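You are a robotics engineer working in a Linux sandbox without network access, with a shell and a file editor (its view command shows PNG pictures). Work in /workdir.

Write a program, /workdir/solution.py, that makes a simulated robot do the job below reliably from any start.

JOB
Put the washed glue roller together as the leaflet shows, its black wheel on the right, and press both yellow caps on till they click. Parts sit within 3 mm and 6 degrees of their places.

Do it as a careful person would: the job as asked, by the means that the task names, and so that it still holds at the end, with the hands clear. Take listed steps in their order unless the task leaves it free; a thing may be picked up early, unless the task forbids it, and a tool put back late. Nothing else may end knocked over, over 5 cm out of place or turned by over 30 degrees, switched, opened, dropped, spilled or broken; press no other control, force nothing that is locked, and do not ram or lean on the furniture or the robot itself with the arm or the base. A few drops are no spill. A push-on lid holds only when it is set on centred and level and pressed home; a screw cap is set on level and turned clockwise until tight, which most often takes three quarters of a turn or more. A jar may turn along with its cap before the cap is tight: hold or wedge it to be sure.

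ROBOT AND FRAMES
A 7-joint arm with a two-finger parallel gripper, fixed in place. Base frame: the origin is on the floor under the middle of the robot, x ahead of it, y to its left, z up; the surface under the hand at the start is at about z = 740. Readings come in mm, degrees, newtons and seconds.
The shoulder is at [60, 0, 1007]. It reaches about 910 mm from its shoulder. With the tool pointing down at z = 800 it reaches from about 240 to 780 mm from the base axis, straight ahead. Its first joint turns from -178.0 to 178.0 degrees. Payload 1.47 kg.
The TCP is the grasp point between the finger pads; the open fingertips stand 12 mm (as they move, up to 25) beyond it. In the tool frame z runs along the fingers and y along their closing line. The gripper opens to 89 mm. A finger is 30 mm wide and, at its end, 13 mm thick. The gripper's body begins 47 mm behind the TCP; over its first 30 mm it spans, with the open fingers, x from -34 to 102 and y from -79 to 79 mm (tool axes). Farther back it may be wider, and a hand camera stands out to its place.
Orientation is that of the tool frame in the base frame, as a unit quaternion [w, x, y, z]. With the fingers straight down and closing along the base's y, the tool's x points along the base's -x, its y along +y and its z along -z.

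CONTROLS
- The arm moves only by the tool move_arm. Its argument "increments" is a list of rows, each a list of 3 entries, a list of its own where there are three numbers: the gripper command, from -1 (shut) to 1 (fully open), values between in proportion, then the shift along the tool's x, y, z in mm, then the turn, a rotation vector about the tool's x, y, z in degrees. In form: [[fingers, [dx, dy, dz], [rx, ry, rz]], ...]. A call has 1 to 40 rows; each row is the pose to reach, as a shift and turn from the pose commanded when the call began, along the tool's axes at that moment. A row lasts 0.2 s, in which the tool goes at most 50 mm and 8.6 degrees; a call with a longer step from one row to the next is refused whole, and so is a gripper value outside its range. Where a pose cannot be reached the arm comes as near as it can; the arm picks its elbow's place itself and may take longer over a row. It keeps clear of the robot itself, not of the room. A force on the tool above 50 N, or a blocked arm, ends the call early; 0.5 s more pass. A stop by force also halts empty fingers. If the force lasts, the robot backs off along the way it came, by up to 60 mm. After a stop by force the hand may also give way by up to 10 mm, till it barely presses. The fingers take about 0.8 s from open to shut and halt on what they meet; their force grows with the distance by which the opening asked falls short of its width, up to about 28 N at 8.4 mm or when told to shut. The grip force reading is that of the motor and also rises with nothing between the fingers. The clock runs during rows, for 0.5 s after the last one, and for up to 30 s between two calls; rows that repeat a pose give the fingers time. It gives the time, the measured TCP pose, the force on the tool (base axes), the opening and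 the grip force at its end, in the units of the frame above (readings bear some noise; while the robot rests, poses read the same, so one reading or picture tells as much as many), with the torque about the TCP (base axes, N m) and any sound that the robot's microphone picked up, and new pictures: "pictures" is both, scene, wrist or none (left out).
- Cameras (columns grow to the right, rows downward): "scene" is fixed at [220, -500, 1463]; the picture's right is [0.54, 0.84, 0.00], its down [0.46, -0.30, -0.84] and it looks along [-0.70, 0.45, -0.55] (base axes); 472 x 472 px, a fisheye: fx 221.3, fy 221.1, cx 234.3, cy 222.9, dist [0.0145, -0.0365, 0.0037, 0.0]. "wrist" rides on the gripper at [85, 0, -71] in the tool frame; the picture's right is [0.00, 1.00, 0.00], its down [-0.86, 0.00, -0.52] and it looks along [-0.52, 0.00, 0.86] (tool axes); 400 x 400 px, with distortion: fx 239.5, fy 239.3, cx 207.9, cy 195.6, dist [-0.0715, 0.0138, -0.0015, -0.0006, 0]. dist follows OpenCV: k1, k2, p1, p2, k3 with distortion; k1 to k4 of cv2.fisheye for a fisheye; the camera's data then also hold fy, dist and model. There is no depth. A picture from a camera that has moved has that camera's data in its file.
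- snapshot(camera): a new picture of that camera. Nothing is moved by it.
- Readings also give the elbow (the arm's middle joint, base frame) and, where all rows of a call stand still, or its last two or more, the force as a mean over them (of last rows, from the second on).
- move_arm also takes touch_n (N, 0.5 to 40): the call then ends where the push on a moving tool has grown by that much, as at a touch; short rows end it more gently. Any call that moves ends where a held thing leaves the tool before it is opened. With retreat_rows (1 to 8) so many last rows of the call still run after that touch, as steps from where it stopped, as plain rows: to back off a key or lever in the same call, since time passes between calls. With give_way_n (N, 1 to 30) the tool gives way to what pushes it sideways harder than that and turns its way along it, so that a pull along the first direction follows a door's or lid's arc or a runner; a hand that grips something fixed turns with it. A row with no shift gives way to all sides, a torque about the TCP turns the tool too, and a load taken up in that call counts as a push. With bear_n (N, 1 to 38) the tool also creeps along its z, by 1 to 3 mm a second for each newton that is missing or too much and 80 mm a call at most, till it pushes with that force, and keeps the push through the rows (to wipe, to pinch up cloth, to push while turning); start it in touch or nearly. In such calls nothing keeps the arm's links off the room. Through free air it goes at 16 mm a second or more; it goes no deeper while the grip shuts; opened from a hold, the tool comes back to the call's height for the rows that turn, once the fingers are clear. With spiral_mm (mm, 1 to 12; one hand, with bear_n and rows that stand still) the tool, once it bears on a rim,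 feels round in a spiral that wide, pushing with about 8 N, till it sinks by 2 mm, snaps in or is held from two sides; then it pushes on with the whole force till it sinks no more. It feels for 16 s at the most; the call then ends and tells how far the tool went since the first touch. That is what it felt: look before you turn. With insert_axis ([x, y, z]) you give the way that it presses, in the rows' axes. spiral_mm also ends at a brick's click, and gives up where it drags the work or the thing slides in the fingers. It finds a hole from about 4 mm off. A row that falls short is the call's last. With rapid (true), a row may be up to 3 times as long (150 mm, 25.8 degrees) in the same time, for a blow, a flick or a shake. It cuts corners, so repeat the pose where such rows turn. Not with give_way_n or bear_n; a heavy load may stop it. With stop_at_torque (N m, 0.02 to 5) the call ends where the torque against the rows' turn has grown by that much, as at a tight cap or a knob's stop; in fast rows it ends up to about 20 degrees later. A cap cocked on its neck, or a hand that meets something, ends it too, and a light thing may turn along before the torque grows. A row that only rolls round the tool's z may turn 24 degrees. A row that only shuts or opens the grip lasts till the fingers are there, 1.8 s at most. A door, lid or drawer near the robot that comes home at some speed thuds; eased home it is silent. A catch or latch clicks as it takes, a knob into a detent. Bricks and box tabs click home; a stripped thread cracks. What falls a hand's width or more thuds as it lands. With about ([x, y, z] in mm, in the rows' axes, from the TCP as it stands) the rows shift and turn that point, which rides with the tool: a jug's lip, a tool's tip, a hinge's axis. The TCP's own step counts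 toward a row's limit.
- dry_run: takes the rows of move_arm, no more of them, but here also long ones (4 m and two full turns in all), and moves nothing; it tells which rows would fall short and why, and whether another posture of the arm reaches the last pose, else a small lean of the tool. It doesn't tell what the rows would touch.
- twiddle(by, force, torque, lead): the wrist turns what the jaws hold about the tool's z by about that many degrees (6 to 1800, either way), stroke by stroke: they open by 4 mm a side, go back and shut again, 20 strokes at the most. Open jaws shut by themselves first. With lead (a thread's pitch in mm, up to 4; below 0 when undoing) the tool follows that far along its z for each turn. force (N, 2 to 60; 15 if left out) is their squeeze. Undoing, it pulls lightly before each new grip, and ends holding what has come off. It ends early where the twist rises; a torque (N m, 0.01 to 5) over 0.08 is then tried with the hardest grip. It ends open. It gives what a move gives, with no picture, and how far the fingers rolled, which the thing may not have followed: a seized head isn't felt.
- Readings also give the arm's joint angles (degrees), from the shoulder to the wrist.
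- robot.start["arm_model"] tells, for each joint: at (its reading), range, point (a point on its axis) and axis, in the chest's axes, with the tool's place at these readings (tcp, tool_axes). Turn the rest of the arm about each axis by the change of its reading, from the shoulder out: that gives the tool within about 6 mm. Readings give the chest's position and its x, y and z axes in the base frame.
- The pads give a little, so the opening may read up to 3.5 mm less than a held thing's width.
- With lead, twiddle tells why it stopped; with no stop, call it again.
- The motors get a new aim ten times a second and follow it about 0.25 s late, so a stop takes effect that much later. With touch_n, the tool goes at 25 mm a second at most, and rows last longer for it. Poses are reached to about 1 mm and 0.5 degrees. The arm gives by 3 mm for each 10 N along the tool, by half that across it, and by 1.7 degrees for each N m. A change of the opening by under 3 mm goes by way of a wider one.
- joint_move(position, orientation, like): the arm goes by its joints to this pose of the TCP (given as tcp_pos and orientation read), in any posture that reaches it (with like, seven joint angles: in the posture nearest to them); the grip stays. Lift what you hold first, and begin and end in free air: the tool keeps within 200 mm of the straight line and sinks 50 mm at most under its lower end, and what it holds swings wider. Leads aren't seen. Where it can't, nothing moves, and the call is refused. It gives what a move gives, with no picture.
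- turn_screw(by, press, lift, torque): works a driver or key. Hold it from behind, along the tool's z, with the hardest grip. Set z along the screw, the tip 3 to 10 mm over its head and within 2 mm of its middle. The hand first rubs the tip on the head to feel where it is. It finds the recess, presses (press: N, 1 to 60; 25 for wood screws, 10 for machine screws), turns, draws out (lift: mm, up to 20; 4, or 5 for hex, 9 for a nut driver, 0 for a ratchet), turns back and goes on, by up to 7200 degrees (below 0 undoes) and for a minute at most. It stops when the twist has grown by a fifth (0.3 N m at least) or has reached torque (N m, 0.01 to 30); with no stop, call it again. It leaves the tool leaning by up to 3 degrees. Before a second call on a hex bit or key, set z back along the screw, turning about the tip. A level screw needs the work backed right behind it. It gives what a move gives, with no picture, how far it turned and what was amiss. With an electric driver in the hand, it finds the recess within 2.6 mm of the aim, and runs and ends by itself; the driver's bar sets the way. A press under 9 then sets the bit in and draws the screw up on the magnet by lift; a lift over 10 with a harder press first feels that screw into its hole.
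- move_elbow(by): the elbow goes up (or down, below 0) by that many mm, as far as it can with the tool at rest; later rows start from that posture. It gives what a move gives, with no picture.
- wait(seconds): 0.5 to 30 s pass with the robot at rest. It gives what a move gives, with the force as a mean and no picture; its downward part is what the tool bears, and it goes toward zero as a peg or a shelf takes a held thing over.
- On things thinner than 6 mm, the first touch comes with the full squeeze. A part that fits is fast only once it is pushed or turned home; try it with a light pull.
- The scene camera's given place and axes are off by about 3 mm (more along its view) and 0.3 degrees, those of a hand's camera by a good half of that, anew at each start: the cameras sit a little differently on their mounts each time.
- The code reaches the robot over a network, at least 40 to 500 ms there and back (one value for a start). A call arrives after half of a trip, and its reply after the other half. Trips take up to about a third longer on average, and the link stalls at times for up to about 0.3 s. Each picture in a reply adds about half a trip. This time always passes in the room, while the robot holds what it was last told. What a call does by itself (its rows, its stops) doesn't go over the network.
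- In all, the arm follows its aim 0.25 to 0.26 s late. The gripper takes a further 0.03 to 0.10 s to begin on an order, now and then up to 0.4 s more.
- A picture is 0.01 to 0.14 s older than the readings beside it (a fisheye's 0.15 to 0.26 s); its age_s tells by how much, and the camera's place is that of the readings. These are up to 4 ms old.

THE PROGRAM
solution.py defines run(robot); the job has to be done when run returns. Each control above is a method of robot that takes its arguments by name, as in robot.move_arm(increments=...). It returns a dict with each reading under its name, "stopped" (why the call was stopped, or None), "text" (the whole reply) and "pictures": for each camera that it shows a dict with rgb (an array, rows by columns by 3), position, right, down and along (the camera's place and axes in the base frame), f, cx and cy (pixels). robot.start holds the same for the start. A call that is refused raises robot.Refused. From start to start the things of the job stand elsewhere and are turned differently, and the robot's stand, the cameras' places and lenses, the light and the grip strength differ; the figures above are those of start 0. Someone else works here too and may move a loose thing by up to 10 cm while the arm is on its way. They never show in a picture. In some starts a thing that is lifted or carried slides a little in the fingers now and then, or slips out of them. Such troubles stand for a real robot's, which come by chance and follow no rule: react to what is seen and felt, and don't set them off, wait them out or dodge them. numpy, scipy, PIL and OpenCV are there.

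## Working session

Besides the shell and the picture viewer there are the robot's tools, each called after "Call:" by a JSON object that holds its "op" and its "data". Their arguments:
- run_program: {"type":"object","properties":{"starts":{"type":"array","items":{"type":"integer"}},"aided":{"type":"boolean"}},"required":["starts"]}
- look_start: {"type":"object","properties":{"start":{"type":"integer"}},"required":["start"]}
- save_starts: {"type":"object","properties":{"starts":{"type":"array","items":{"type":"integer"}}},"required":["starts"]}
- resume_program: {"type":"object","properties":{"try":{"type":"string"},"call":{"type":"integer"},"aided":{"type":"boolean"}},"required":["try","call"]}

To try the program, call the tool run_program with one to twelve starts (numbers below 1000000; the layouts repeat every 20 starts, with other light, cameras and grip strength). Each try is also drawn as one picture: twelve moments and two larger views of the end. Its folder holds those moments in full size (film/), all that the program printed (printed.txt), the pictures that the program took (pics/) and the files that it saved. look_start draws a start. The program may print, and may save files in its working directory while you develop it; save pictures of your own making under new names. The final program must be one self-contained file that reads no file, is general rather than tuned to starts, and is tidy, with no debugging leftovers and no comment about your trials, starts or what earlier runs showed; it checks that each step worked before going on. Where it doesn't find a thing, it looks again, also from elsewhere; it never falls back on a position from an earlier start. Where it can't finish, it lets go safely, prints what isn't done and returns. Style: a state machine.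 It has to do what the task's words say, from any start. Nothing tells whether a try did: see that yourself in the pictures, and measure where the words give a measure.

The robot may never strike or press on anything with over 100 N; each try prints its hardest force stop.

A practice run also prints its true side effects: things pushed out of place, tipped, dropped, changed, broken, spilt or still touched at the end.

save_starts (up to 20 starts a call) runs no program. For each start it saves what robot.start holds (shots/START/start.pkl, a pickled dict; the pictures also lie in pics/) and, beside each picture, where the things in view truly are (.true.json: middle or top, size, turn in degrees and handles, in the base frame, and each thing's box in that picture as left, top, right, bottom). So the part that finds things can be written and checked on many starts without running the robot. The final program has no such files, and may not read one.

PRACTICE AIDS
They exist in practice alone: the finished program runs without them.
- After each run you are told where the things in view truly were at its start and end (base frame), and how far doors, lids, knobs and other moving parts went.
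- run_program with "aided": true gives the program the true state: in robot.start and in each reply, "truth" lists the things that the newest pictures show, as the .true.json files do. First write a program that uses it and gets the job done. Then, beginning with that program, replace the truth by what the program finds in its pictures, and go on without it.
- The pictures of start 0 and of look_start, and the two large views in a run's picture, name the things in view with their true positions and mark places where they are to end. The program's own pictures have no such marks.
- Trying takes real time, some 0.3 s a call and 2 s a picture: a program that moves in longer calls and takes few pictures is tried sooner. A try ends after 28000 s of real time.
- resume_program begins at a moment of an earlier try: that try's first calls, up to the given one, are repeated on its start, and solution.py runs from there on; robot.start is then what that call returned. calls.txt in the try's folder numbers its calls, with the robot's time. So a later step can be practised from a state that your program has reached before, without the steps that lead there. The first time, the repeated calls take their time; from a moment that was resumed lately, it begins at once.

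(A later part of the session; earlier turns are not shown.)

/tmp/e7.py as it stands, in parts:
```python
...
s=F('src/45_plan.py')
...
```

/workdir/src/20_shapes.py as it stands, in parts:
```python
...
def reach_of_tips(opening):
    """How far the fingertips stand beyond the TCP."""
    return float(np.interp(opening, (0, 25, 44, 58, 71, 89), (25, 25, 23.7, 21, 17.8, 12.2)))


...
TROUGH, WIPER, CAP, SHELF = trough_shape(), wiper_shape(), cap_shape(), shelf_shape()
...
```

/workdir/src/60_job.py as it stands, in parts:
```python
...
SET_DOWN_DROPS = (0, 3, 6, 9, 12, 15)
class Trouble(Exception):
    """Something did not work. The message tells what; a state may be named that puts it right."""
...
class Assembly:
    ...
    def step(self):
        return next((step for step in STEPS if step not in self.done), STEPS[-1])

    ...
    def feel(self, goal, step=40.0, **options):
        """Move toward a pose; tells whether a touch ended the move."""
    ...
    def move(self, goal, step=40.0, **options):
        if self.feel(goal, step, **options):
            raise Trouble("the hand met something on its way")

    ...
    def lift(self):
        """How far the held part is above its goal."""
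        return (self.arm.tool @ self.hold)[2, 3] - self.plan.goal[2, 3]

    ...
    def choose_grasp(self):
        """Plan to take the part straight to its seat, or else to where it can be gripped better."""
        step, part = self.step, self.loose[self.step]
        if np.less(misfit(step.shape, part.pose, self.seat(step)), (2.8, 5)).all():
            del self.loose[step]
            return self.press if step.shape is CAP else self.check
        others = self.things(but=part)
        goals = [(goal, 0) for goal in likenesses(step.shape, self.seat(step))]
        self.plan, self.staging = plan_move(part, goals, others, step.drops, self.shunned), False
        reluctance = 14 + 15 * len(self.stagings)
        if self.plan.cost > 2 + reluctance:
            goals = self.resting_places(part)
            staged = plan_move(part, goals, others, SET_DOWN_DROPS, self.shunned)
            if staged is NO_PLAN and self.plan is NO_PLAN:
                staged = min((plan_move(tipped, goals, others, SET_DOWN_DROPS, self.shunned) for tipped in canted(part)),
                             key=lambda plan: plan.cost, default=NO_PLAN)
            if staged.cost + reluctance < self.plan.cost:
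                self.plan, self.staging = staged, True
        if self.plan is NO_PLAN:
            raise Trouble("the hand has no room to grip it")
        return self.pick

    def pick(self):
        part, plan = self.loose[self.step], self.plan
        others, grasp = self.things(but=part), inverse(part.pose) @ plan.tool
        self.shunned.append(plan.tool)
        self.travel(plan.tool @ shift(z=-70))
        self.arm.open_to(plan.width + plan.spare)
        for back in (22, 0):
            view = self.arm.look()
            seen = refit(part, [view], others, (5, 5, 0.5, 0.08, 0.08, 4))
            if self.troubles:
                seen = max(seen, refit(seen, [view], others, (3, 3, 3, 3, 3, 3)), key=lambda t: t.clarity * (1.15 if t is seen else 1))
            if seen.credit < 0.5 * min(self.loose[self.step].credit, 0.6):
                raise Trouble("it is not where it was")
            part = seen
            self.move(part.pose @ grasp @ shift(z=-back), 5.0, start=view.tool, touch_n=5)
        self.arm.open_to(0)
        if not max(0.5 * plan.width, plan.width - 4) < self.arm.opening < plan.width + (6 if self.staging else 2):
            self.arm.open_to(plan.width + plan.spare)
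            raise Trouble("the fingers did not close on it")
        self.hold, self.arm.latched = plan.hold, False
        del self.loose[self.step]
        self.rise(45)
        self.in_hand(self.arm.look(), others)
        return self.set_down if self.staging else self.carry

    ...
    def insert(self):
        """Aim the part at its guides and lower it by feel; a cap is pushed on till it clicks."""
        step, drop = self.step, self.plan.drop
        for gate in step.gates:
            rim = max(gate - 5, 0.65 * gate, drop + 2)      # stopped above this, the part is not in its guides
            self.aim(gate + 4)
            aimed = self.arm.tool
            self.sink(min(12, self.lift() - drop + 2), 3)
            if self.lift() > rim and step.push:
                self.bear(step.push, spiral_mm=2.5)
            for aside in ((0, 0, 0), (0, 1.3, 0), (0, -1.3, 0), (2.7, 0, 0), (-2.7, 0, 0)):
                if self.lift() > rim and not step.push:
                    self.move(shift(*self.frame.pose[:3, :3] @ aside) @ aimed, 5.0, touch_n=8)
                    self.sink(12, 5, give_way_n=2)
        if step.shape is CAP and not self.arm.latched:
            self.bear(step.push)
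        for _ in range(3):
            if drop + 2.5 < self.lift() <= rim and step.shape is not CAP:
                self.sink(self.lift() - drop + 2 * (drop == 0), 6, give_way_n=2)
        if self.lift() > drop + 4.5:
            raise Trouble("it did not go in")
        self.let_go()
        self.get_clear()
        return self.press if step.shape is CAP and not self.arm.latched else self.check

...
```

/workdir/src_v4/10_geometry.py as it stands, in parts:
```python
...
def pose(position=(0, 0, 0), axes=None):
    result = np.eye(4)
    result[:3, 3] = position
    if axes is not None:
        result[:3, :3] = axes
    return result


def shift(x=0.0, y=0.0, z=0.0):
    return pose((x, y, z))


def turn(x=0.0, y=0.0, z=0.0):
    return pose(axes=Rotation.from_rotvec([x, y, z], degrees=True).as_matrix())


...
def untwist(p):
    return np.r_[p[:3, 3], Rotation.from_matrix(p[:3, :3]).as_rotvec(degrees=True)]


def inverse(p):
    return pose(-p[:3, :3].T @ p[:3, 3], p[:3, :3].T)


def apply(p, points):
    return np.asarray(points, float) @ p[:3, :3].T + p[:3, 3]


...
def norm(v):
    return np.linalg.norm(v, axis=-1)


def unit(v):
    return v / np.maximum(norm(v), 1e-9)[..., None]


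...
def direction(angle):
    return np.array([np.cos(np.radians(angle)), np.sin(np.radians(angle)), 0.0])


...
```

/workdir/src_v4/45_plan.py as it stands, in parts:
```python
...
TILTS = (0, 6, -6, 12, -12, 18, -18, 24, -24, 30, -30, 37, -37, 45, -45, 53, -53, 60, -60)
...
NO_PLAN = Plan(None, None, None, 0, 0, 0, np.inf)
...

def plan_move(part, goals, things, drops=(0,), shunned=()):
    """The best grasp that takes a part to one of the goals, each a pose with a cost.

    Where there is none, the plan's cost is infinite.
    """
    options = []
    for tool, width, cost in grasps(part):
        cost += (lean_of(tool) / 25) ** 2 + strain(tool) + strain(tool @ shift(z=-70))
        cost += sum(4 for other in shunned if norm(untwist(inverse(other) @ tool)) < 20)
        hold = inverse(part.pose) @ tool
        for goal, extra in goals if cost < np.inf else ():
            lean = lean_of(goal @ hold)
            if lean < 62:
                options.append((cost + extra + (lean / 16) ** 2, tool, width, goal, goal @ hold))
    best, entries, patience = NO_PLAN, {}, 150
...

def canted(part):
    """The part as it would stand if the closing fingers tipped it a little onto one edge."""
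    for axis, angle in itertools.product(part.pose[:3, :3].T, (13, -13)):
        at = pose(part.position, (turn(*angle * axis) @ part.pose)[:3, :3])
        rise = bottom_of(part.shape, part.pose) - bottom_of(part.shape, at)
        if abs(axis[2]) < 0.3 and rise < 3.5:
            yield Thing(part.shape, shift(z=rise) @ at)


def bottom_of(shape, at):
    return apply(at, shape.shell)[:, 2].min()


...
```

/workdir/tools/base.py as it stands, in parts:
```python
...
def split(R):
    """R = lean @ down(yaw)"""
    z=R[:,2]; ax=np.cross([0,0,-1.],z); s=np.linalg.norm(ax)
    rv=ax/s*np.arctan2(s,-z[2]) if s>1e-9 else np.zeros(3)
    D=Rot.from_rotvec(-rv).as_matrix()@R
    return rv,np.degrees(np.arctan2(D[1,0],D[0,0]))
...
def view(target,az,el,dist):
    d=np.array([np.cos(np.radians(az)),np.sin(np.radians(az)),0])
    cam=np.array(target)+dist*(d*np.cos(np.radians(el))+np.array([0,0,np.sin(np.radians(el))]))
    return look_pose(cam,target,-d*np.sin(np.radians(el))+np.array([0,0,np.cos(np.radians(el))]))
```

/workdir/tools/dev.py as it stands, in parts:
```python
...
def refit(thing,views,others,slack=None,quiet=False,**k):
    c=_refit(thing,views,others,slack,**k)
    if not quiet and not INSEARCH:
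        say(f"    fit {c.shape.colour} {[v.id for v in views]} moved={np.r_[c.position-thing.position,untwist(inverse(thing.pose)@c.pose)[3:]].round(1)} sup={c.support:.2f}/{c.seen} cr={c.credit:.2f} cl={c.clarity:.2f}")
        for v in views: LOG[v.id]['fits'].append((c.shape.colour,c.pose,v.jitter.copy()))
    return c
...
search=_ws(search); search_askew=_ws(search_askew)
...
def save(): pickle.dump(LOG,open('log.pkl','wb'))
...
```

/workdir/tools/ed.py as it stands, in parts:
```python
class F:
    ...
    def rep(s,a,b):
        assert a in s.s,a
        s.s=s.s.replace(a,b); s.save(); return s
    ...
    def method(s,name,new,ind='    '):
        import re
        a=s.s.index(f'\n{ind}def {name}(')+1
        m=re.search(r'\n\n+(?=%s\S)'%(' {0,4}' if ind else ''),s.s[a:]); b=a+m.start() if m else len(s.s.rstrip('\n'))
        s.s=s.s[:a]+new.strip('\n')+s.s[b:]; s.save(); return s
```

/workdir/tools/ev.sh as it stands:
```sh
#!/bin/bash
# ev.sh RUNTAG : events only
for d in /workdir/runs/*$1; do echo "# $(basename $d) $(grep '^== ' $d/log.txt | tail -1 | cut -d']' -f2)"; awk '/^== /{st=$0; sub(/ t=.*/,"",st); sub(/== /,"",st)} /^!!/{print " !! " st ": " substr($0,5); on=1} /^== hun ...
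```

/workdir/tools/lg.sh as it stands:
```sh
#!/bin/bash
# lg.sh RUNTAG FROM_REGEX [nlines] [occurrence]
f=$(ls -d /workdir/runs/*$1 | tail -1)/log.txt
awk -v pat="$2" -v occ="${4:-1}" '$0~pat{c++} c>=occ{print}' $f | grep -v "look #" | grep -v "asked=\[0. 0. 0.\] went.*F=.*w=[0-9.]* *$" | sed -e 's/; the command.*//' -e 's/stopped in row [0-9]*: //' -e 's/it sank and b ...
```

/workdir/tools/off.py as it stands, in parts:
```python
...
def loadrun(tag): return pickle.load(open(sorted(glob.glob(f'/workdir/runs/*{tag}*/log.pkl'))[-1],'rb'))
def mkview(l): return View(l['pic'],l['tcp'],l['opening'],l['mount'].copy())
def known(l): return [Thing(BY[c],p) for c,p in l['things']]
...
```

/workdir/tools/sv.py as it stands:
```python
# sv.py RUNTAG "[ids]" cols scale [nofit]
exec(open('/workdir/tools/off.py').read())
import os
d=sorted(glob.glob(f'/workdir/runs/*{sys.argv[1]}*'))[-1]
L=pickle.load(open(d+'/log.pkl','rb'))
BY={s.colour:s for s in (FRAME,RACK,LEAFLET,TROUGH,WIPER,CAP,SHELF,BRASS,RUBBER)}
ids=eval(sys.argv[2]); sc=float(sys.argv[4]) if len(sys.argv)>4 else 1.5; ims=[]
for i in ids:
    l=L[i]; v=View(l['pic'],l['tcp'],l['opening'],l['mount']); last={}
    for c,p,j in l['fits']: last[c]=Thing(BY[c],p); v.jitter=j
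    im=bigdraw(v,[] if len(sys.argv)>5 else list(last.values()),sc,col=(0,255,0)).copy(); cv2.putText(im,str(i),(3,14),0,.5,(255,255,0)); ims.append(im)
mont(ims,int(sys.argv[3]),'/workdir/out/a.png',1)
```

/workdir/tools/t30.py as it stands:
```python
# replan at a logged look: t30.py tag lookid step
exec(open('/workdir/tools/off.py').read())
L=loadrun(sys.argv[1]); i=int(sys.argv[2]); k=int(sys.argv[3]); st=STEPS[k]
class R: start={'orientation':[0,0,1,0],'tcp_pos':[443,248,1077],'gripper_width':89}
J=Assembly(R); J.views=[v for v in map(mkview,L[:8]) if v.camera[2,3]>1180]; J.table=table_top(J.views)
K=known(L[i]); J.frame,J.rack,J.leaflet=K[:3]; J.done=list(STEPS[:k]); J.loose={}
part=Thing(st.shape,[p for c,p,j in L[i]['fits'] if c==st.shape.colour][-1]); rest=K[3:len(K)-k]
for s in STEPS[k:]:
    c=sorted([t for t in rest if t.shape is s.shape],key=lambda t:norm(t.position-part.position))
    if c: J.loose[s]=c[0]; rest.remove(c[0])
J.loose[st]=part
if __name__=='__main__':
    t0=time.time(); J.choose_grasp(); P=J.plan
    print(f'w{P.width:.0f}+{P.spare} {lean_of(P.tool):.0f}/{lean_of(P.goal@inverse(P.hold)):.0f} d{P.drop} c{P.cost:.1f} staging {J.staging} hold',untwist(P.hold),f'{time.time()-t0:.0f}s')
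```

Call:
{"op": "run_program", "data": {"starts": [30,31,33,34,35,36,37,38], "aided": true}}

```text
start 30: the program ran to its end; ended at 1206 s after 535 calls; force stops 0; side effects: none; picture: runs/023_start30/film.png
truly, at the start (base frame, mm): roller frame middle [285.0, 324.0, 793.0], turned 158.0 degrees; glue trough middle [92.0, 450.0, 754.0], turned 113.0 degrees; glue wiper middle [557.0, 218.0, 774.0], turned -45.0 degrees; brass roller middle [454.0, 102.0, 778.0], turned -45.0 degrees; rubber roller middle [505.0, 165.0, 774.0], turned -45.0 degrees; feed shelf middle [174.0, 556.0, 745.0], turned -161.0 degrees; bearing cap middle [317.0, 711.0, 750.0], turned -81.0 degrees; bearing cap middle [314.0, 504.0, 750.0], turned 27.0 degrees
truly, at the end (base frame, mm): roller frame middle [285.0, 324.0, 793.0], turned 159.0 degrees; glue trough middle [281.0, 310.0, 766.0], turned -22.0 degrees; glue wiper middle [271.0, 289.0, 814.0], turned -22.0 degrees; brass roller middle [272.0, 315.0, 796.0], turned 159.0 degrees; rubber roller middle [279.0, 313.0, 828.0], turned 159.0 degrees; feed shelf middle [300.0, 364.0, 811.0], turned -21.0 degrees; bearing cap middle [213.0, 338.0, 849.0], turned 158.0 degrees; bearing cap middle [347.0, 285.0, 849.0], turned 158.0 degrees; roller leaflet middle [513.0, 536.0, 873.0], turned -48.0 degrees
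trough: it is not where it was
rubber roller: it slipped out of the fingers
rubber roller: it did not go in
left cap: it slipped out of the fingers
left cap: it does not sit in its place
left cap: the hand met something on its way
left cap: the hand met something on its way
left cap: the hand met something on its way
left cap: the hand met something on its way
left cap: the hand met something on its way
shelf: it slipped out of the fingers
The glue roller is put together.

start 31: the program ran to its end; ended at 702 s after 313 calls; force stops 0; side effects: gr rubber was dropped, not set down; gr brass was dropped, not set down; picture: runs/023_start31/film.png
truly, at the start (base frame, mm): roller frame middle [359.0, 425.0, 793.0], turned 41.0 degrees; glue trough middle [177.0, 544.0, 754.0], turned -61.0 degrees; glue wiper middle [578.0, 308.0, 774.0], turned -48.0 degrees; brass roller middle [490.0, 208.0, 778.0], turned -45.0 degrees; rubber roller middle [540.0, 271.0, 774.0], turned -45.0 degrees; feed shelf middle [238.0, 670.0, 745.0], turned -115.0 degrees; bearing cap middle [384.0, 738.0, 750.0], turned -120.0 degrees; bearing cap middle [315.0, 557.0, 750.0], turned -127.0 degrees; roller leaflet middle [607.0, 590.0, 873.0], turned -40.0 degrees
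truly, at the end (base frame, mm): roller frame middle [359.0, 425.0, 793.0], turned 41.0 degrees; glue trough middle [351.0, 436.0, 766.0], turned -138.0 degrees; glue wiper middle [333.0, 454.0, 814.0], turned 41.0 degrees; brass roller middle [357.0, 442.0, 796.0], turned 41.0 degrees; rubber roller middle [351.0, 436.0, 828.0], turned 41.0 degrees; feed shelf middle [238.0, 670.0, 745.0], turned -115.0 degrees; bearing cap middle [412.0, 732.0, 750.0], turned -98.0 degrees; bearing cap middle [315.0, 557.0, 750.0], turned -127.0 degrees; roller leaflet middle [607.0, 590.0, 873.0], turned -40.0 degrees
brass roller: it slipped out of the fingers
rubber roller: it slipped out of the fingers
right cap: the fingers did not close on it
right cap: the hand has no room to grip it
right cap: the hand has no room to grip it
right cap: the hand has no room to grip it
right cap: the hand has no room to grip it
right cap: the hand has no room to grip it
right cap: the hand has no room to grip it
right cap: the hand has no room to grip it
right cap: the hand has no room to grip it
right cap: the hand has no room to grip it
right cap: the hand has no room to grip it
right cap: the hand has no room to grip it
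Not done: right cap, left cap, shelf

start 33: the program ran to its end; ended at 686 s after 343 calls; force stops 0; side effects: none; picture: runs/023_start33/film.png
truly, at the start (base frame, mm): roller frame middle [367.0, 424.0, 793.0], turned -168.0 degrees; glue trough middle [134.0, 529.0, 754.0], turned 82.0 degrees; glue wiper middle [593.0, 324.0, 774.0], turned -45.0 degrees; brass roller middle [490.0, 208.0, 778.0], turned -45.0 degrees; rubber roller middle [540.0, 271.0, 774.0], turned -45.0 degrees; feed shelf middle [313.0, 684.0, 745.0], turned 32.0 degrees; bearing cap middle [168.0, 692.0, 750.0], turned -99.0 degrees; bearing cap middle [378.0, 639.0, 750.0], turned -137.0 degrees
truly, at the end (base frame, mm): roller frame middle [367.0, 424.0, 793.0], turned -168.0 degrees; glue trough middle [369.0, 411.0, 766.0], turned 13.0 degrees; glue wiper middle [374.0, 387.0, 814.0], turned 13.0 degrees; brass roller middle [361.0, 409.0, 796.0], turned -168.0 degrees; rubber roller middle [370.0, 411.0, 828.0], turned 13.0 degrees; feed shelf middle [358.0, 466.0, 811.0], turned 12.0 degrees; bearing cap middle [299.0, 395.0, 849.0], turned -168.0 degrees; bearing cap middle [440.0, 426.0, 849.0], turned 12.0 degrees; roller leaflet middle [670.0, 541.0, 873.0], turned -37.0 degrees
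brass roller: it slipped out of the fingers
left cap: it slipped out of the fingers
shelf: it slipped out of the fingers
The glue roller is put together.

start 34: the program ran to its end; ended at 737 s after 347 calls; force stops 0; side effects: none; picture: runs/023_start34/film.png
truly, at the start (base frame, mm): roller frame middle [343.0, 376.0, 793.0], turned 146.0 degrees; glue trough middle [274.0, 581.0, 754.0], turned -44.0 degrees; glue wiper middle [593.0, 324.0, 774.0], turned -45.0 degrees; brass roller middle [490.0, 208.0, 778.0], turned -45.0 degrees; rubber roller middle [540.0, 271.0, 774.0], turned -45.0 degrees; feed shelf middle [404.0, 581.0, 745.0], turned -38.0 degrees; bearing cap middle [267.0, 709.0, 750.0], turned 104.0 degrees; letter o block middle [747.0, 28.0, 757.0], turned -45.0 degrees; metal spacer middle [793.0, 73.0, 755.0], turned -45.0 degrees
truly, at the end (base frame, mm): roller frame middle [343.0, 376.0, 793.0], turned 146.0 degrees; glue trough middle [336.0, 365.0, 766.0], turned 146.0 degrees; glue wiper middle [322.0, 345.0, 814.0], turned 146.0 degrees; brass roller middle [328.0, 370.0, 796.0], turned 146.0 degrees; rubber roller middle [337.0, 365.0, 828.0], turned -34.0 degrees; feed shelf middle [367.0, 411.0, 811.0], turned 146.0 degrees; bearing cap middle [276.0, 405.0, 849.0], turned 146.0 degrees; bearing cap middle [395.0, 325.0, 849.0], turned -34.0 degrees; roller leaflet middle [522.0, 688.0, 873.0], turned -45.0 degrees
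wiper: it slipped out of the fingers
brass roller: it slipped out of the fingers
rubber roller: it slipped out of the fingers
The glue roller is put together.

start 35: the program ran to its end; ended at 855 s after 390 calls; force stops 0; side effects: none; picture: runs/023_start35/film.png
truly, at the start (base frame, mm): roller frame middle [256.0, 442.0, 793.0], turned -49.0 degrees; glue trough middle [42.0, 580.0, 754.0], turned 136.0 degrees; glue wiper middle [522.0, 324.0, 774.0], turned -45.0 degrees; brass roller middle [419.0, 208.0, 778.0], turned -45.0 degrees; rubber roller middle [469.0, 271.0, 774.0], turned -45.0 degrees; feed shelf middle [137.0, 615.0, 745.0], turned -30.0 degrees; bearing cap middle [188.0, 753.0, 750.0], turned -11.0 degrees; bearing cap middle [270.0, 602.0, 750.0], turned -45.0 degrees
truly, at the end (base frame, mm): roller frame middle [256.0, 442.0, 793.0], turned -49.0 degrees; glue trough middle [266.0, 451.0, 766.0], turned -49.0 degrees; glue wiper middle [285.0, 467.0, 814.0], turned -49.0 degrees; brass roller middle [273.0, 443.0, 796.0], turned -49.0 degrees; rubber roller middle [267.0, 450.0, 828.0], turned -49.0 degrees; feed shelf middle [225.0, 414.0, 811.0], turned 130.0 degrees; bearing cap middle [314.0, 396.0, 849.0], turned -49.0 degrees; bearing cap middle [220.0, 505.0, 849.0], turned -49.0 degrees
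trough: it slipped out of the fingers
rubber roller: it slipped out of the fingers
left cap: it slipped out of the fingers
shelf: it slipped out of the fingers
The glue roller is put together.

start 36: the program ran to its end; ended at 1097 s after 401 calls; force stops 0; side effects: none; picture: runs/023_start36/film.png
truly, at the start (base frame, mm): roller frame middle [251.0, 364.0, 793.0], turned 57.0 degrees; glue trough middle [112.0, 511.0, 754.0], turned 173.0 degrees; glue wiper middle [486.0, 288.0, 774.0], turned -45.0 degrees; brass roller middle [384.0, 173.0, 778.0], turned -45.0 degrees; rubber roller middle [434.0, 236.0, 774.0], turned -45.0 degrees; feed shelf middle [12.0, 600.0, 745.0], turned -166.0 degrees; bearing cap middle [223.0, 553.0, 750.0], turned -131.0 degrees; bearing cap middle [278.0, 545.0, 750.0], turned 116.0 degrees; letter w block middle [596.0, -53.0, 757.0], turned -43.0 degrees; letter o block middle [641.0, -8.0, 757.0], turned -45.0 degrees; letter e block middle [636.0, -93.0, 757.0], turned -42.0 degrees; metal spacer middle [687.0, 37.0, 755.0], turned -45.0 degrees
truly, at the end (base frame, mm): roller frame middle [251.0, 364.0, 793.0], turned 57.0 degrees; glue trough middle [240.0, 372.0, 766.0], turned -123.0 degrees; glue wiper middle [219.0, 385.0, 814.0], turned -123.0 degrees; brass roller middle [245.0, 380.0, 796.0], turned 57.0 degrees; rubber roller middle [240.0, 372.0, 828.0], turned 57.0 degrees; feed shelf middle [286.0, 341.0, 811.0], turned -123.0 degrees; bearing cap middle [278.0, 432.0, 849.0], turned -123.0 degrees; bearing cap middle [201.0, 311.0, 849.0], turned 57.0 degrees
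wiper: it slipped out of the fingers
brass roller: it slipped out of the fingers
right cap: it is not where it was
right cap: it slipped out of the fingers
right cap: it slipped out of the fingers
The glue roller is put together.

start 37: the program ran to its end; ended at 1063 s after 504 calls; force stops 0; side effects: none; picture: runs/023_start37/film.png
truly, at the start (base frame, mm): roller frame middle [303.0, 412.0, 793.0], turned -6.0 degrees; glue trough middle [148.0, 522.0, 754.0], turned 39.0 degrees; glue wiper middle [522.0, 324.0, 774.0], turned -45.0 degrees; brass roller middle [419.0, 208.0, 778.0], turned -45.0 degrees; rubber roller middle [469.0, 271.0, 774.0], turned -45.0 degrees; feed shelf middle [73.0, 626.0, 745.0], turned -7.0 degrees; bearing cap middle [224.0, 647.0, 750.0], turned -92.0 degrees; bearing cap middle [270.0, 619.0, 750.0], turned 177.0 degrees; letter w block middle [631.0, -18.0, 757.0], turned -43.0 degrees; letter o block middle [677.0, 28.0, 757.0], turned -45.0 degrees; letter e block middle [671.0, -57.0, 757.0], turned -42.0 degrees; metal spacer middle [722.0, 73.0, 755.0], turned -45.0 degrees; letter a block middle [716.0, -12.0, 757.0], turned -45.0 degrees; letter f block middle [762.0, 33.0, 757.0], turned -44.0 degrees; letter e block middle [711.0, -97.0, 757.0], turned -49.0 degrees; letter e block middle [756.0, -52.0, 757.0], turned -43.0 degrees
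truly, at the end (base frame, mm): roller frame middle [303.0, 412.0, 793.0], turned -6.0 degrees; glue trough middle [304.0, 426.0, 766.0], turned -6.0 degrees; glue wiper middle [306.0, 449.0, 814.0], turned 174.0 degrees; brass roller middle [313.0, 425.0, 796.0], turned -5.0 degrees; rubber roller middle [303.0, 425.0, 828.0], turned -5.0 degrees; feed shelf middle [298.0, 370.0, 811.0], turned -5.0 degrees; bearing cap middle [232.0, 432.0, 849.0], turned 174.0 degrees; bearing cap middle [376.0, 418.0, 849.0], turned -5.0 degrees; roller leaflet middle [525.0, 593.0, 873.0], turned -46.0 degrees
wiper: it slipped out of the fingers
wiper: it did not go in
brass roller: it slipped out of the fingers
rubber roller: it did not go in
right cap: it slipped out of the fingers
right cap: the hand met something on its way
right cap: it has turned in the fingers
left cap: it slipped out of the fingers
The glue roller is put together.

start 38: the program ran to its end; ended at 878 s after 379 calls; force stops 0; side effects: none; picture: runs/023_start38/film.png
truly, at the start (base frame, mm): roller frame middle [407.0, 120.0, 793.0], turned -13.0 degrees; glue trough middle [327.0, 352.0, 754.0], turned -65.0 degrees; glue wiper middle [498.0, -90.0, 774.0], turned -90.0 degrees; brass roller middle [344.0, -99.0, 778.0], turned -90.0 degrees; rubber roller middle [424.0, -90.0, 774.0], turned -90.0 degrees; feed shelf middle [470.0, 304.0, 745.0], turned 89.0 degrees; bearing cap middle [459.0, 444.0, 750.0], turned 116.0 degrees; bearing cap middle [533.0, 336.0, 750.0], turned 71.0 degrees; metal spacer middle [462.0, -409.0, 755.0], turned -90.0 degrees; letter o block middle [398.0, -409.0, 757.0], turned -90.0 degrees; letter w block middle [334.0,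 -409.0, 757.0], turned -88.0 degrees; letter f block middle [462.0, -465.0, 757.0], turned -89.0 degrees; letter a block middle [398.0, -465.0, 757.0], turned -90.0 degrees
truly, at the end (base frame, mm): roller frame middle [407.0, 120.0, 793.0], turned -13.0 degrees; glue trough middle [410.0, 132.0, 766.0], turned 166.0 degrees; glue wiper middle [416.0, 157.0, 814.0], turned -13.0 degrees; brass roller middle [420.0, 131.0, 796.0], turned -13.0 degrees; rubber roller middle [411.0, 133.0, 828.0], turned -13.0 degrees; feed shelf middle [398.0, 79.0, 811.0], turned 166.0 degrees; bearing cap middle [480.0, 116.0, 849.0], turned 167.0 degrees; bearing cap middle [340.0, 150.0, 849.0], turned 167.0 degrees; roller leaflet middle [717.0, 208.0, 873.0], turned -102.0 degrees
wiper: it slipped out of the fingers
brass roller: it did not go in
right cap: it slipped out of the fingers
shelf: it slipped out of the fingers
The glue roller is put together.
```

```bash
cd /workdir && bash tools/lg.sh 023_start31 "== locate .right cap" 34; grep -h "choose_grasp .* cap" -A3 runs/*start11/log.txt runs/*start51/log.txt 2>/dev/null | grep plan | head; ls runs | grep -E "start(11|31|51)$"
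```

```text
== locate [right cap] t=486.7 cpu=125
 inspect #73 [384.7 737.9 751.1] up=[0.03 -0.08 1.] sup=0.98 cr=0.86 cl=0.72 TRUE ([384.0, 738.0, 750.0], 0)
== choose_grasp [right cap] t=499.6 cpu=127
 misfit 273.8 mm 19.2 deg [-19.5 254.8 -98.3]
 plan w=28+9 lean=34/28 drop=0 cost=12.8 staging=True at=[374. 738. 782.] goalup=[0. 0. 1.]
== pick [right cap] t=499.6 cpu=132
 fit yellow [74] moved=[-0.8 0. -0. -0. 0. -0.6] sup=0.89/91 cr=0.75 cl=0.66
 mv t=515.5 {touch_n: 5} asked=[23.5 14.2 -38.8] went=[23.2 13.1 -40.8] F=[0.8, 0.1, 0.1] w=37.3 
 fit yellow [75] moved=[-0.3 0.5 -0. -0. 0.1 -1.1] sup=0.62/104 cr=0.44 cl=0.35
 mv t=518.0 {touch_n: 5} asked=[10.5 7.9 -17.5] went=[9.9 8.6 -16.5] F=[-0.3, 0.7, -1.2] w=37.3 
!! Trouble(the fingers did not close on it)
== recover [right cap] t=521.7 cpu=132
 mv t=527.8 {give_way_n: 3, touch_n: 20} asked=[-3.1 -7.4 107.7] went=[-1.3 -8. 107.3] F=[-0.6, -0.3, -0.5] w=36.9 
== locate [right cap] t=527.8 cpu=132
 inspect #77 [384.9 733.1 752.4] up=[0.97 -0.06 0.22] sup=0.31 cr=0.02 cl=0.10 TRUE ([412.0, 732.0, 750.0], 0)
== hunt [right cap] t=539.5 cpu=134
 fit yellow [76, 77] moved=[0. 0. 0. 0. 0. 0.] sup=0.00/0 cr=0.00 cl=0.00
 fit yellow [76, 77] moved=[0. 0. 0. 0. 0. 0.] sup=0.00/0 cr=0.00 cl=0.00
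 search yellow -> [412.7 732.1 749.6] up=[-1. -0. 0.] sup=0.80 cr=0.75 cl=0.57 3s
 inspect #79 [412.2 732. 750.8] up=[0.04 -0.05 1.] sup=0.95 cr=0.87 cl=0.67 TRUE ([412.0, 732.0, 750.0], 0)
== choose_grasp [right cap] t=551.7 cpu=139
 misfit 267.9 mm 42.0 deg [8. 248.9 -98.7]
!! Trouble(the hand has no room to grip it)
== recover [right cap] t=551.7 cpu=145
== locate [right cap] t=551.7 cpu=145
 inspect #81 [412.9 731.2 750.9] up=[0.04 -0.05 1.] sup=0.95 cr=0.81 cl=0.68 TRUE ([412.0, 732.0, 750.0], 0)
== choose_grasp [right cap] t=567.0 cpu=146
 misfit 267.1 mm 42.0 deg [8.7 248.1 -98.5]
!! Trouble(the hand has no room to grip it)
== recover [right cap] t=567.0 cpu=153
== locate [right cap] t=567.0 cpu=153
 inspect #83 [412.3 731.8 750.9] up=[0.04 -0.05 1.] sup=0.93 cr=0.84 cl=0.69 TRUE ([412.0, 732.0, 750.0], 0)
== choose_grasp [right cap] t=581.9 cpu=154
 misfit 267.6 mm 41.7 deg [8. 248.7 -98.6]
    plan w=28+9 lean=34/28 drop=0 cost=10.6 staging=True at=[376. 737. 777.]
    plan w=28+9 lean=34/28 drop=0 cost=14.7 staging=True at=[376. 737. 777.]
    plan w=28+9 lean=34/28 drop=0 cost=18.6 staging=True at=[376. 738. 777.]
    plan w=28+9 lean=34/28 drop=0 cost=21.8 staging=True at=[375. 739. 777.]
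    plan w=28+9 lean=34/28 drop=0 cost=25.9 staging=True at=[375. 739. 777.]
    plan w=28+9 lean=34/28 drop=0 cost=29.8 staging=True at=[375. 739. 777.]
    plan w=20+20 lean=0/0 drop=0 cost=0.0 staging=False at=[204. 556. 771.]
    plan w=20+20 lean=1/1 drop=0 cost=0.0 staging=False at=[315. 556. 768.]
019_start11
023_start31
```

```bash
cd /workdir && bash tools/lg.sh 023_start30 "does not sit in its place" 60 | grep -v "fit red" | cut -c1-150
```

```text
!! Trouble(it does not sit in its place)
== recover [left cap] t=661.6 cpu=132
== locate [left cap] t=661.6 cpu=132
 inspect #95 [343.9 279.9 845.7] up=[1. 0.07 -0.02] sup=0.39 cr=0.02 cl=0.16 TRUE ([213.0, 338.0, 849.0], 0)
== hunt [left cap] t=671.8 cpu=134
 fit yellow [94, 95] moved=[-0.6 -9.2 -0. -0. -0. 11.6] sup=0.36/215 cr=0.02 cl=0.11
 fit yellow [94, 95] moved=[0.8 -0.6 11.6 -0. 0.2 -10.3] sup=0.39/241 cr=0.02 cl=0.17
 search yellow -> [457. 243.9 749.6] up=[-1. 0. -0.] sup=0.78 cr=0.58 cl=0.51 4s
 inspect #97 [455.3 244.8 749.7] up=[0. 0. -1.] sup=0.89 cr=0.69 cl=0.51 TRUE ([455.0, 245.0, 750.0], 180)
== choose_grasp [left cap] t=685.5 cpu=141
 misfit 152.3 mm 179.9 deg [108.2 -40.4 -99.3]
 plan w=28+9 lean=6/6 drop=0 cost=79.6 staging=True at=[456. 248. 775.] goalup=[0. -0. -1.]
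== pick [left cap] t=685.5 cpu=147
 fit yellow [98] moved=[-0.4 -0. -0. -0. -0. -0.1] sup=0.99/131 cr=0.82 cl=0.57
 fit yellow [98] moved=[0.1 -0.2 0.7 -0.5 -2.1 -0.2] sup=1.00/131 cr=0.84 cl=0.62
 mv t=705.5 {touch_n: 5} asked=[3.3 -1.6 -46.] went=[4.1 0.9 -44.9] F=[-0.2, 0.8, -0.1] w=37.3 
 fit yellow [99] moved=[0.9 0.7 -0. -0. -0. 0.3] sup=0.96/134 cr=0.75 cl=0.50
 fit yellow [99] moved=[-0.4 0.2 -0.3 -0.3 -2. -0.1] sup=0.99/134 cr=0.78 cl=0.56
 mv t=708.5 {touch_n: 5} asked=[2.7 -3.7 -23.6] went=[2.4 -1.3 -23.6] F=[-0.6, 0.1, 0.0] w=37.3 TOUCH
!! Trouble(the hand met something on its way)
== recover [left cap] t=708.5 cpu=147
 mv t=715.0 {give_way_n: 3, touch_n: 20} asked=[0. 0. 115.6] went=[1.2 -0.6 115.5] F=[-0.2, -0.5, -0.2] w=37.3 
== locate [left cap] t=715.0 cpu=147
 inspect #101 [455.8 244.8 749.7] up=[0. 0. -1.] sup=0.89 cr=0.75 cl=0.51 TRUE None
== choose_grasp [left cap] t=723.2 cpu=149
 misfit 152.7 mm 179.9 deg [108.8 -40.4 -99.2]
 plan w=28+9 lean=14/6 drop=0 cost=77.8 staging=True at=[460. 248. 774.] goalup=[0. 0. -1.]
== pick [left cap] t=723.2 cpu=174
 fit yellow [102] moved=[0.9 0.7 -0. -0. 0. -0.1] sup=0.83/156 cr=0.60 cl=0.50
 fit yellow [102] moved=[0.1 -0.1 -0.3 -0.2 0.5 0.] sup=0.83/156 cr=0.63 cl=0.50
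 mv t=760.2 {touch_n: 5} asked=[-10.3 -6.3 -46.] went=[-10.3 -8.2 -41.2] F=[-0.3, -0.3, 1.0] w=37.0 
 fit yellow [103] moved=[-1.4 -0.3 -0. -0. 0. 0.6] sup=0.85/155 cr=0.59 cl=0.43
 fit yellow [103] moved=[0.3 -0.3 -0.4 -0.1 1.2 -0.1] sup=0.90/155 cr=0.63 cl=0.45
 mv t=762.1 {touch_n: 5} asked=[-5.4 -1.1 -25.3] went=[1.2 -0.9 1.1] F=[-0.7, -0.7, 1.9] w=37.5 TOUCH
!! Trouble(the hand met something on its way)
== recover [left cap] t=762.1 cpu=175
 mv t=766.8 {give_way_n: 3, touch_n: 20} asked=[0. -0. 89.3] went=[-1.4 0. 88.6] F=[-0.3, -0.5, -0.4] w=36.8 
== locate [left cap] t=766.8 cpu=175
 inspect #105 [456. 245.1 750.1] up=[-0. 0. -1.] sup=0.87 cr=0.74 cl=0.50 TRUE None
== choose_grasp [left cap] t=780.0 cpu=177
 misfit 152.4 mm 179.9 deg [108.9 -40.1 -98.8]
 plan w=28+9 lean=6/6 drop=0 cost=82.6 staging=True at=[457. 249. 772.] goalup=[0. -0. -1.]
== pick [left cap] t=780.0 cpu=182
 fit yellow [106] moved=[-0.2 1.1 -0.1 -0. -0. -0.] sup=0.96/138 cr=0.79 cl=0.56
 fit yellow [106] moved=[-0.4 0.3 -0.6 -0.4 -1.7 -0.] sup=0.98/138 cr=0.86 cl=0.59
 mv t=798.8 {touch_n: 5} asked=[3.7 -1. -47.6] went=[2.1 -0.1 -48.] F=[0.0, 0.2, 1.2] w=37.0 
 fit yellow [107] moved=[-0.1 -1.6 -0.1 0. -0. 0.3] sup=0.95/121 cr=0.75 cl=0.49
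 fit yellow [107] moved=[-0.5 0.5 -0.8 0.1 -1.8 -0.1] sup=0.99/121 cr=0.80 cl=0.55
 mv t=801.6 {touch_n: 5} asked=[2.8 -2.9 -21.7] went=[4.2 -0.8 -21.3] F=[-0.3, -0.1, -0.5] w=37.0 TOUCH
!! Trouble(the hand met something on its way)
== recover [left cap] t=801.6 cpu=183
 mv t=808.2 {give_way_n: 3, touch_n: 20} asked=[0. -0. 117.4] went=[-1.4 0.5 118.] F=[0.6, -1.4, 0.3] w=37.0 
== locate [left cap] t=808.2 cpu=183
 inspect #109 [456.2 246. 749.9] up=[-0. 0. -1.] sup=0.84 cr=0.71 cl=0.48 TRUE ([456.0, 246.0, 750.0], 180)
== choose_grasp [left cap] t=816.9 cpu=185
 misfit 152.5 mm 179.8 deg [109.1 -39.2 -99.1]
 plan w=28+9 lean=6/6 drop=0 cost=83.8 staging=True at=[459. 248. 775.] goalup=[0. -0. -1.]
== pick [left cap] t=816.9 cpu=190
 fit yellow [110] moved=[0.4 -0.3 0.1 0. 0. 0.4] sup=0.96/139 cr=0.72 cl=0.57
 fit yellow [110] moved=[-0.1 0.2 1. 1.1 1.3 -0.4] sup=0.97/149 cr=0.74 cl=0.59
```

```bash
cd /workdir && export OMP_NUM_THREADS=1 OPENBLAS_NUM_THREADS=1; python3 tools/sv.py 023_start31 "[73,74,75,79]" 4 0.9; cp out/a.png out/b.png;  python3 tools/sv.py 023_start30 "[91,97,99,103]" 4 0.9; python3 -c "
from PIL import Image
a,b=Image.open('out/b.png'),Image.open('out/a.png'); c=Image.new('RGB',(a.width,a.height*2)); c.paste(a,(0,0)); c.paste(b,(0,a.height)); c.save('out/a.png')"; bash tools/lg.sh 023_start30 "== insert .left cap" 14 | cut -c1-160;  bash tools/lg.sh 019_start11 "== locate .right cap" 16 | cut -c1-160
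```

```text
== insert [left cap] t=622.2 cpu=127
 hand #89 SLID [0.4 -0. -0.1 0. -4.2 0.1] sup=0.80 cl=0.46
 fit red [89] moved=[-0.6 0.3 0.1 0. 0. 0.1] sup=0.89/378 cr=0.83 cl=0.43
 mv t=624.9 {touch_n: 8} asked=[-0.4 1. -17.2] went=[-2.5 0.8 -16.] F=[-0.3, -0.4, 0.3] w=27.8 lift=11.8 
 hand #90 [-0.2 -0. -0.1 0. -0.1 0.] sup=0.80 cl=0.46
 fit red [90] moved=[-0.6 0.9 0. 0. 0. -0.1] sup=0.87/329 cr=0.80 cl=0.41
 mv t=627.2 {touch_n: 8} asked=[1.7 -0.1 -0.2] went=[2.8 0.7 -0.1] F=[-0.8, -0.2, 0.1] w=27.8 lift=11.9 
 hand #91 [-0.2 0. -0.1 -0. -0.3 -0.] sup=0.86 cl=0.48
 fit red [91] moved=[0.2 1.3 0.2 0. -0. 0.] sup=0.87/318 cr=0.80 cl=0.42
 mv t=630.9 {touch_n: 3} asked=[0. 0. -12.] went=[-0.1 -1.3 -8.2] F=[0.1, 0.5, 0.7] w=27.8 lift=3.6 TOUCH
 mv t=632.9 {bear_n: 20} asked=[0. 0. 0.] went=[-0.3 1.3 -15.9] F=[-0.9, -2.2, 12.8] w=27.8 lift=-11.8 
 mv t=635.3 {} asked=[0. 0. 0.] went=[0.1 0. 0.3] F=[-0.2, 0.1, 0.8] w=33.0 thud 
 mv t=638.2 {give_way_n: 3, touch_n: 20} asked=[-0. 0. 40.9] went=[-1.4 -0.8 42.] F=[0.0, -0.1, 0.9] w=33.0 
== press [left cap] t=638.2 cpu=130
== locate [right cap] t=332.2 cpu=82
 fit yellow [54, 55] moved=[-0.9 0.5 0. -0. -0. 0.8] sup=0.85/156 cr=0.73 cl=0.61
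 fit yellow [54, 55] moved=[0.6 -0.2 0.6 -4.1 -2.1 -0.6] sup=1.00/164 cr=0.90 cl=0.72
 misfit 0.9 mm 4.6 deg [0.6 -0.2 0.6]
== choose_grasp [right cap] t=343.0 cpu=83
 plan w=28+9 lean=34/28 drop=0 cost=10.6 staging=True at=[376. 737. 777.]
== pick [right cap] t=343.0 cpu=85
 fit yellow [56] moved=[-0.2 0.7 -0. -0. 0. -0.] sup=0.96/91 cr=0.81 cl=0.67
 mv t=355.0 {touch_n: 5} asked=[20.3 16.1 -40.2] went=[19.4 16.5 -40.] F=[-0.7, 0.3, 0.2] w=37.0 
 fit yellow [57] moved=[0.5 1.1 -0.1 0. -0. 0.3] sup=0.50/104 cr=0.32 cl=0.29
 mv t=357.2 {touch_n: 5} asked=[12.7 6.9 -19.4] went=[13.2 8. -20.4] F=[-0.7, -0.2, 0.5] w=37.0 
!! Trouble(the fingers did not close on it)
== recover [right cap] t=360.0 cpu=86
 mv t=366.3 {give_way_n: 3, touch_n: 20} asked=[-3.2 -7.4 115.1] went=[-4.4 -7.6 116.3] F=[0.2, -0.5, -0.8] w=37.1 
== locate [right cap] t=366.3 cpu=86
 fit yellow [58, 59] moved=[0. -0.2 0. 0. -0. 0.4] sup=0.97/158 cr=0.86 cl=0.72
```

View /workdir/out/a.png

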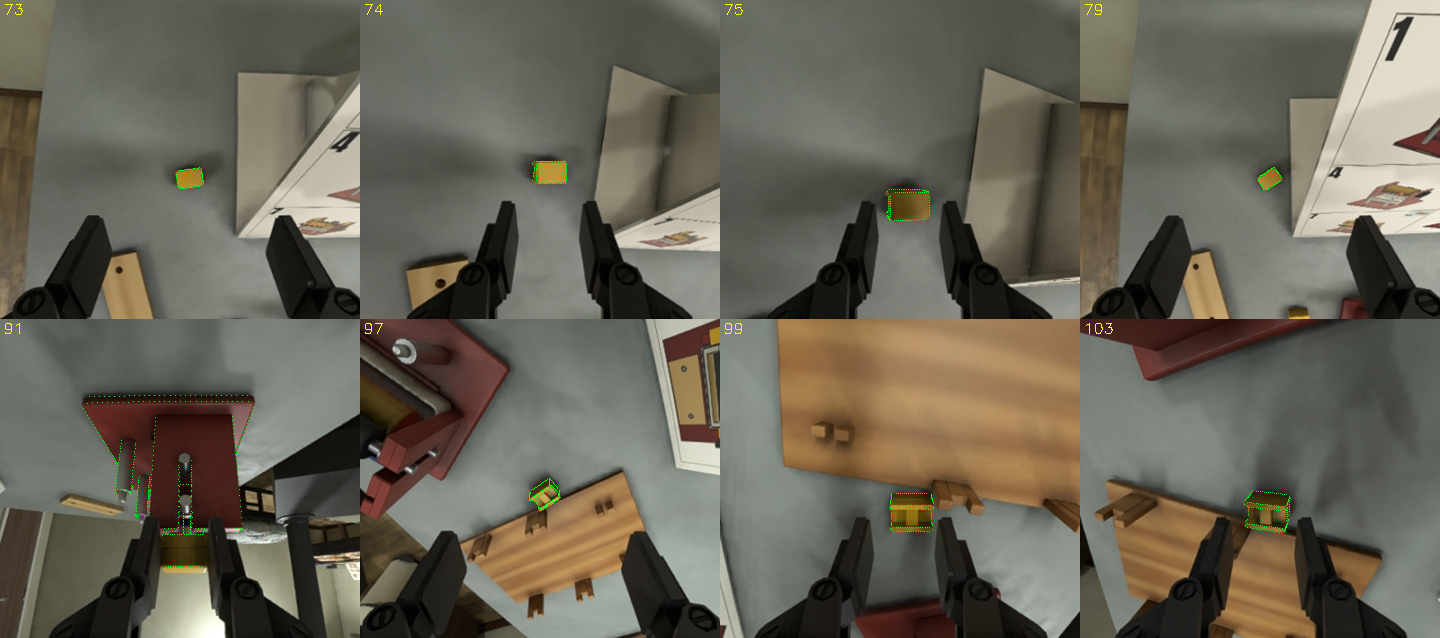

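```bash
cd /workdir && cat > /tmp/st3.py <<'E'
import glob,re,collections,numpy as np
D=collections.defaultdict(list)
for f in sorted(glob.glob('runs/*02[0-9]_*/log.txt')):
    st=None; plan=None; cur=None
    for l in open(f):
        m=re.match(r'== (\w+) \[(.*?)\]',l)
        if m:
            if cur is not None: D[plan].append(cur+'>'+m[1][:3]+(':'+f.split('/')[1][-11:].replace('_start','_') if m[1]!='check' else '')); cur=None
            st=m.groups()
            if st[0]=='insert' and 'cap' in st[1]: cur=''
        m=re.search(r'plan w=(\d+).*lean=(\d+)/(\d+)',l)
        if m: plan=(int(m[1]),int(round(int(m[3])/6)*6))
        m=re.search(r'bear_n.*lift=([-\d.]+)(.*)',l)
        if m and cur is not None: cur+=f"{float(m[1]):.0f}"+('c' if re.search('click|snap',m[2]) else '')+' '
for k,v in sorted(D.items()): print(k,len(v),dict(collections.Counter(v)))
E
python3 /tmp/st3.py | sed "s/'//g"; bash tools/ev.sh 023_start37 | grep -A12 "right cap" | head -30
```

```text
(20, 0) 32 {8 8 >rec:020_22: 2, >rec:020_22: 4, >giv:020_22: 1, -0c >che: 8, 2c >che: 2, -1c >che: 6, 1c >che: 4, 0c >che: 3, -2c >che: 2}
(20, 6) 5 {1c >che: 1, 2c >che: 1, -2c >che: 1, -0c >che: 1, 0c >che: 1}
(20, 12) 6 {-0c >che: 3, 0c >che: 2, 2 >che: 1}
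(20, 18) 4 {-2c >che: 2, -1c >che: 2}
(20, 24) 3 {-1c >che: 3}
(20, 30) 1 {-0c >che: 1}
(20, 36) 1 {-1c >che: 1}
(28, 0) 1 {-2c >che: 1}
(28, 24) 1 {-1c >che: 1}
(28, 30) 1 {-12 >pre:023_30: 1}
(28, 36) 1 {0 >che: 1}
 !! pick [right cap]: ('the hand met something on its way')
 inspect #100 [35.6 541.4 753.7] up=[-0. 1. -0.] sup=0.88 cr=0.77 cl=0.46 TRUE ([36, 542, 754], 90)
 plan w=20+20 lean=60/30 drop=0 cost=14.9 staging=False at=[45. 541. 778.] goalup=[-0. 0. 1.]
 !! pick [right cap]: ('it has turned in the fingers')
 inspect #105 [41.5 540.6 749.8] up=[0. -0. 1.] sup=0.79 cr=0.70 cl=0.44 TRUE ([41, 541, 750], 0)
 plan w=20+20 lean=0/0 drop=0 cost=0.0 staging=False at=[41. 541. 771.] goalup=[-0. 0. 1.]
 !! carry [left cap]: ('it slipped out of the fingers')
 inspect #120 [218.6 513.9 751.] up=[-1. -0.02 0.04] sup=0.12 cr=0.01 cl=0.05 TRUE ([229, 601, 750], 0)
 search yellow -> [228.7 600.6 749.8] up=[0. -0. 1.] sup=0.82 cr=0.73 cl=0.44 4s
 inspect #122 [228.3 600.4 750.1] up=[0. 0. 1.] sup=0.86 cr=0.76 cl=0.48 TRUE ([229, 601, 750], 0)
 plan w=20+20 lean=0/0 drop=0 cost=0.0 staging=False at=[228. 600. 771.] goalup=[-0. 0. 1.]
```

```bash
cd /workdir && export OMP_NUM_THREADS=1 OPENBLAS_NUM_THREADS=1; cat > /tmp/e3.py <<'E'
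import sys,re; sys.path.insert(0,'/workdir/tools')
from ed import F
f=F('src/45_plan.py')
f.method('grasps','''
def closings(part, rough):
    """The lines along which the fingers may close on a part, each with its grip and the hand's tilts about it.

    A rough grip takes a cap by two opposite edges, which serves only to move it.
    """
    for grip in part.shape.grips:
        closing = part.pose[:3, grip.axis]
        yield closing, grip, TILTS
        for roll in (12, -12, 22, -22) if part.shape.rolls else ():
            yield (part.pose @ turn(x=roll))[:3, grip.axis], grip._replace(cost=grip.cost + 2), TILTS[:5]
        for swivel in (20, -20, 35, -35) if rough and part.shape is CAP else ():
            aslant = apply(turn(z=swivel), closing)
            width = np.ptp(apply(part.pose, part.shape.shell) @ aslant)
            yield aslant, grip._replace(width=width, sinks=(4, 7), cost=8 - grip.cost), TILTS


def grasps(part, rough):
    """All ways to set the fingers on a part as it lies: the tool's pose, the width and a cost."""
    across, back = np.meshgrid(np.linspace(-15, 15, 31), np.linspace(-30, 0, 31))
    for closing, grip, tilts in closings(part, rough):
        if abs(closing[2]) > 0.65:
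            continue
        down = unit(closing[2] * closing - Z)
        for tilt, (j, sink) in itertools.product(tilts, enumerate(grip.sinks)):
            cosine, sine, _ = direction(tilt)
            depth = back * cosine - across * sine
            touching = depth > depth.max() - sink - grip.rise
            offset = (-(across * cosine + back * sine)[touching].mean(), 0, sink - depth.max())
            for sign, (i, anchor) in itertools.product((1, -1), enumerate(grip.anchors)):
                upright = pose(apply(part.pose, anchor), np.c_[sign * np.cross(closing, down), sign * closing, down])
                tool = upright @ shift(*offset) @ turn(y=tilt) @ shift(z=-reach_of_tips(grip.width))
                yield tool, grip.width, grip.cost + 0.3 * i + 0.5 * j + 2 * (part.shape.rolls and sink < 5)
''','')
f.rep('def plan_move(part, goals, things, drops=(0,), shunned=()):','def plan_move(part, goals, things, drops, shunned, rough=False):').rep('in grasps(part):','in grasps(part, rough):')
a=f.s.index('def canted('); b=f.s.index('def bottom_of('); f.s=f.s[:a]+f.s[b:]; f.save()
f=F('src/60_job.py')
f.rep('''                staged = min((plan_move(tipped, goals, others, SET_DOWN_DROPS, self.shunned) for tipped in canted(part)),
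                             key=lambda plan: plan.cost, default=NO_PLAN)
''','''                staged = plan_move(part, goals, others, SET_DOWN_DROPS, self.shunned, rough=True)
''')
f.rep('''            self.move(part.pose @ grasp @ shift(z=-back), 5.0, start=view.tool, touch_n=5)
''','''            goal = part.pose @ grasp @ shift(z=-back)
            if self.feel(goal, 5.0, start=view.tool, touch_n=5) and norm((self.arm.tool - goal)[:3, 3]) > 4:
                raise Trouble("the hand met something on its way")
''')
f.rep('''        if self.lift() > drop + 4.5:
            raise Trouble("it did not go in")
''','''        if self.lift() > drop + 4.5 or step.shape is CAP and self.lift() < -5 and not self.arm.latched:
            raise Trouble("it did not go in")
''')
E
python3 /tmp/e3.py; for i in 73 79; do python3 tools/t30.py 023_start31 $i 4; done
cat > /tmp/r.py <<'E'
exec(open('/workdir/tools/off.py').read())
for tag,ids in (('023_start30',(96,97)),('023_start30',(100,101)),('023_start31',(28,29)),('023_start33',(40,41)),('023_start35',(40,41)),('023_start38',(24,25))):
    L=loadrun(tag); K=known(L[ids[-1]]); vs=[mkview(L[i]) for i in ids]; r=refit(K[1],vs,[k for k in K if k is not K[1]])
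    print(tag,untwist(inverse(K[1].pose)@r.pose),r.support,r.seen,r.credit)
E
python3 /tmp/r.py
```

```text
w34+20 53/49 d0 c22.1 staging True hold [ -13.4     0.     19.85 -144.19   44.12  -64.87] 5s
023_start30 [-1.78 -0.32 -0.   -0.03 -0.02  0.32] 0.77527654 397 0.7428992222011038
023_start30 [-1.34 -1.57 -0.09  0.02 -0.02  0.63] 0.8242392 388 0.7904883446512753
023_start31 [-0.65  1.99  0.03  0.01 -0.   -0.06] 0.7723841 209 0.7102560889153253
023_start33 [-0.28  0.14  0.22 -0.01 -0.02  0.12] 0.7492663 346 0.643139280569859
023_start35 [-0.21 -1.76  0.24 -0.   -0.01  0.81] 0.80443895 361 0.7673236057162285
023_start38 [ 0.99  1.5   0.03 -0.   -0.02  0.03] 0.85178524 322 0.809203116926882Traceback (most recent call last):
  File "/workdir/tools/t30.py", line 13, in <module>
    t0=time.time(); J.choose_grasp(); P=J.plan
                    ~~~~~~~~~~~~~~^^
  File "/workdir/src/60_job.py", line 373, in choose_grasp
    raise Trouble("the hand has no room to grip it")
Trouble: the hand has no room to grip it
```

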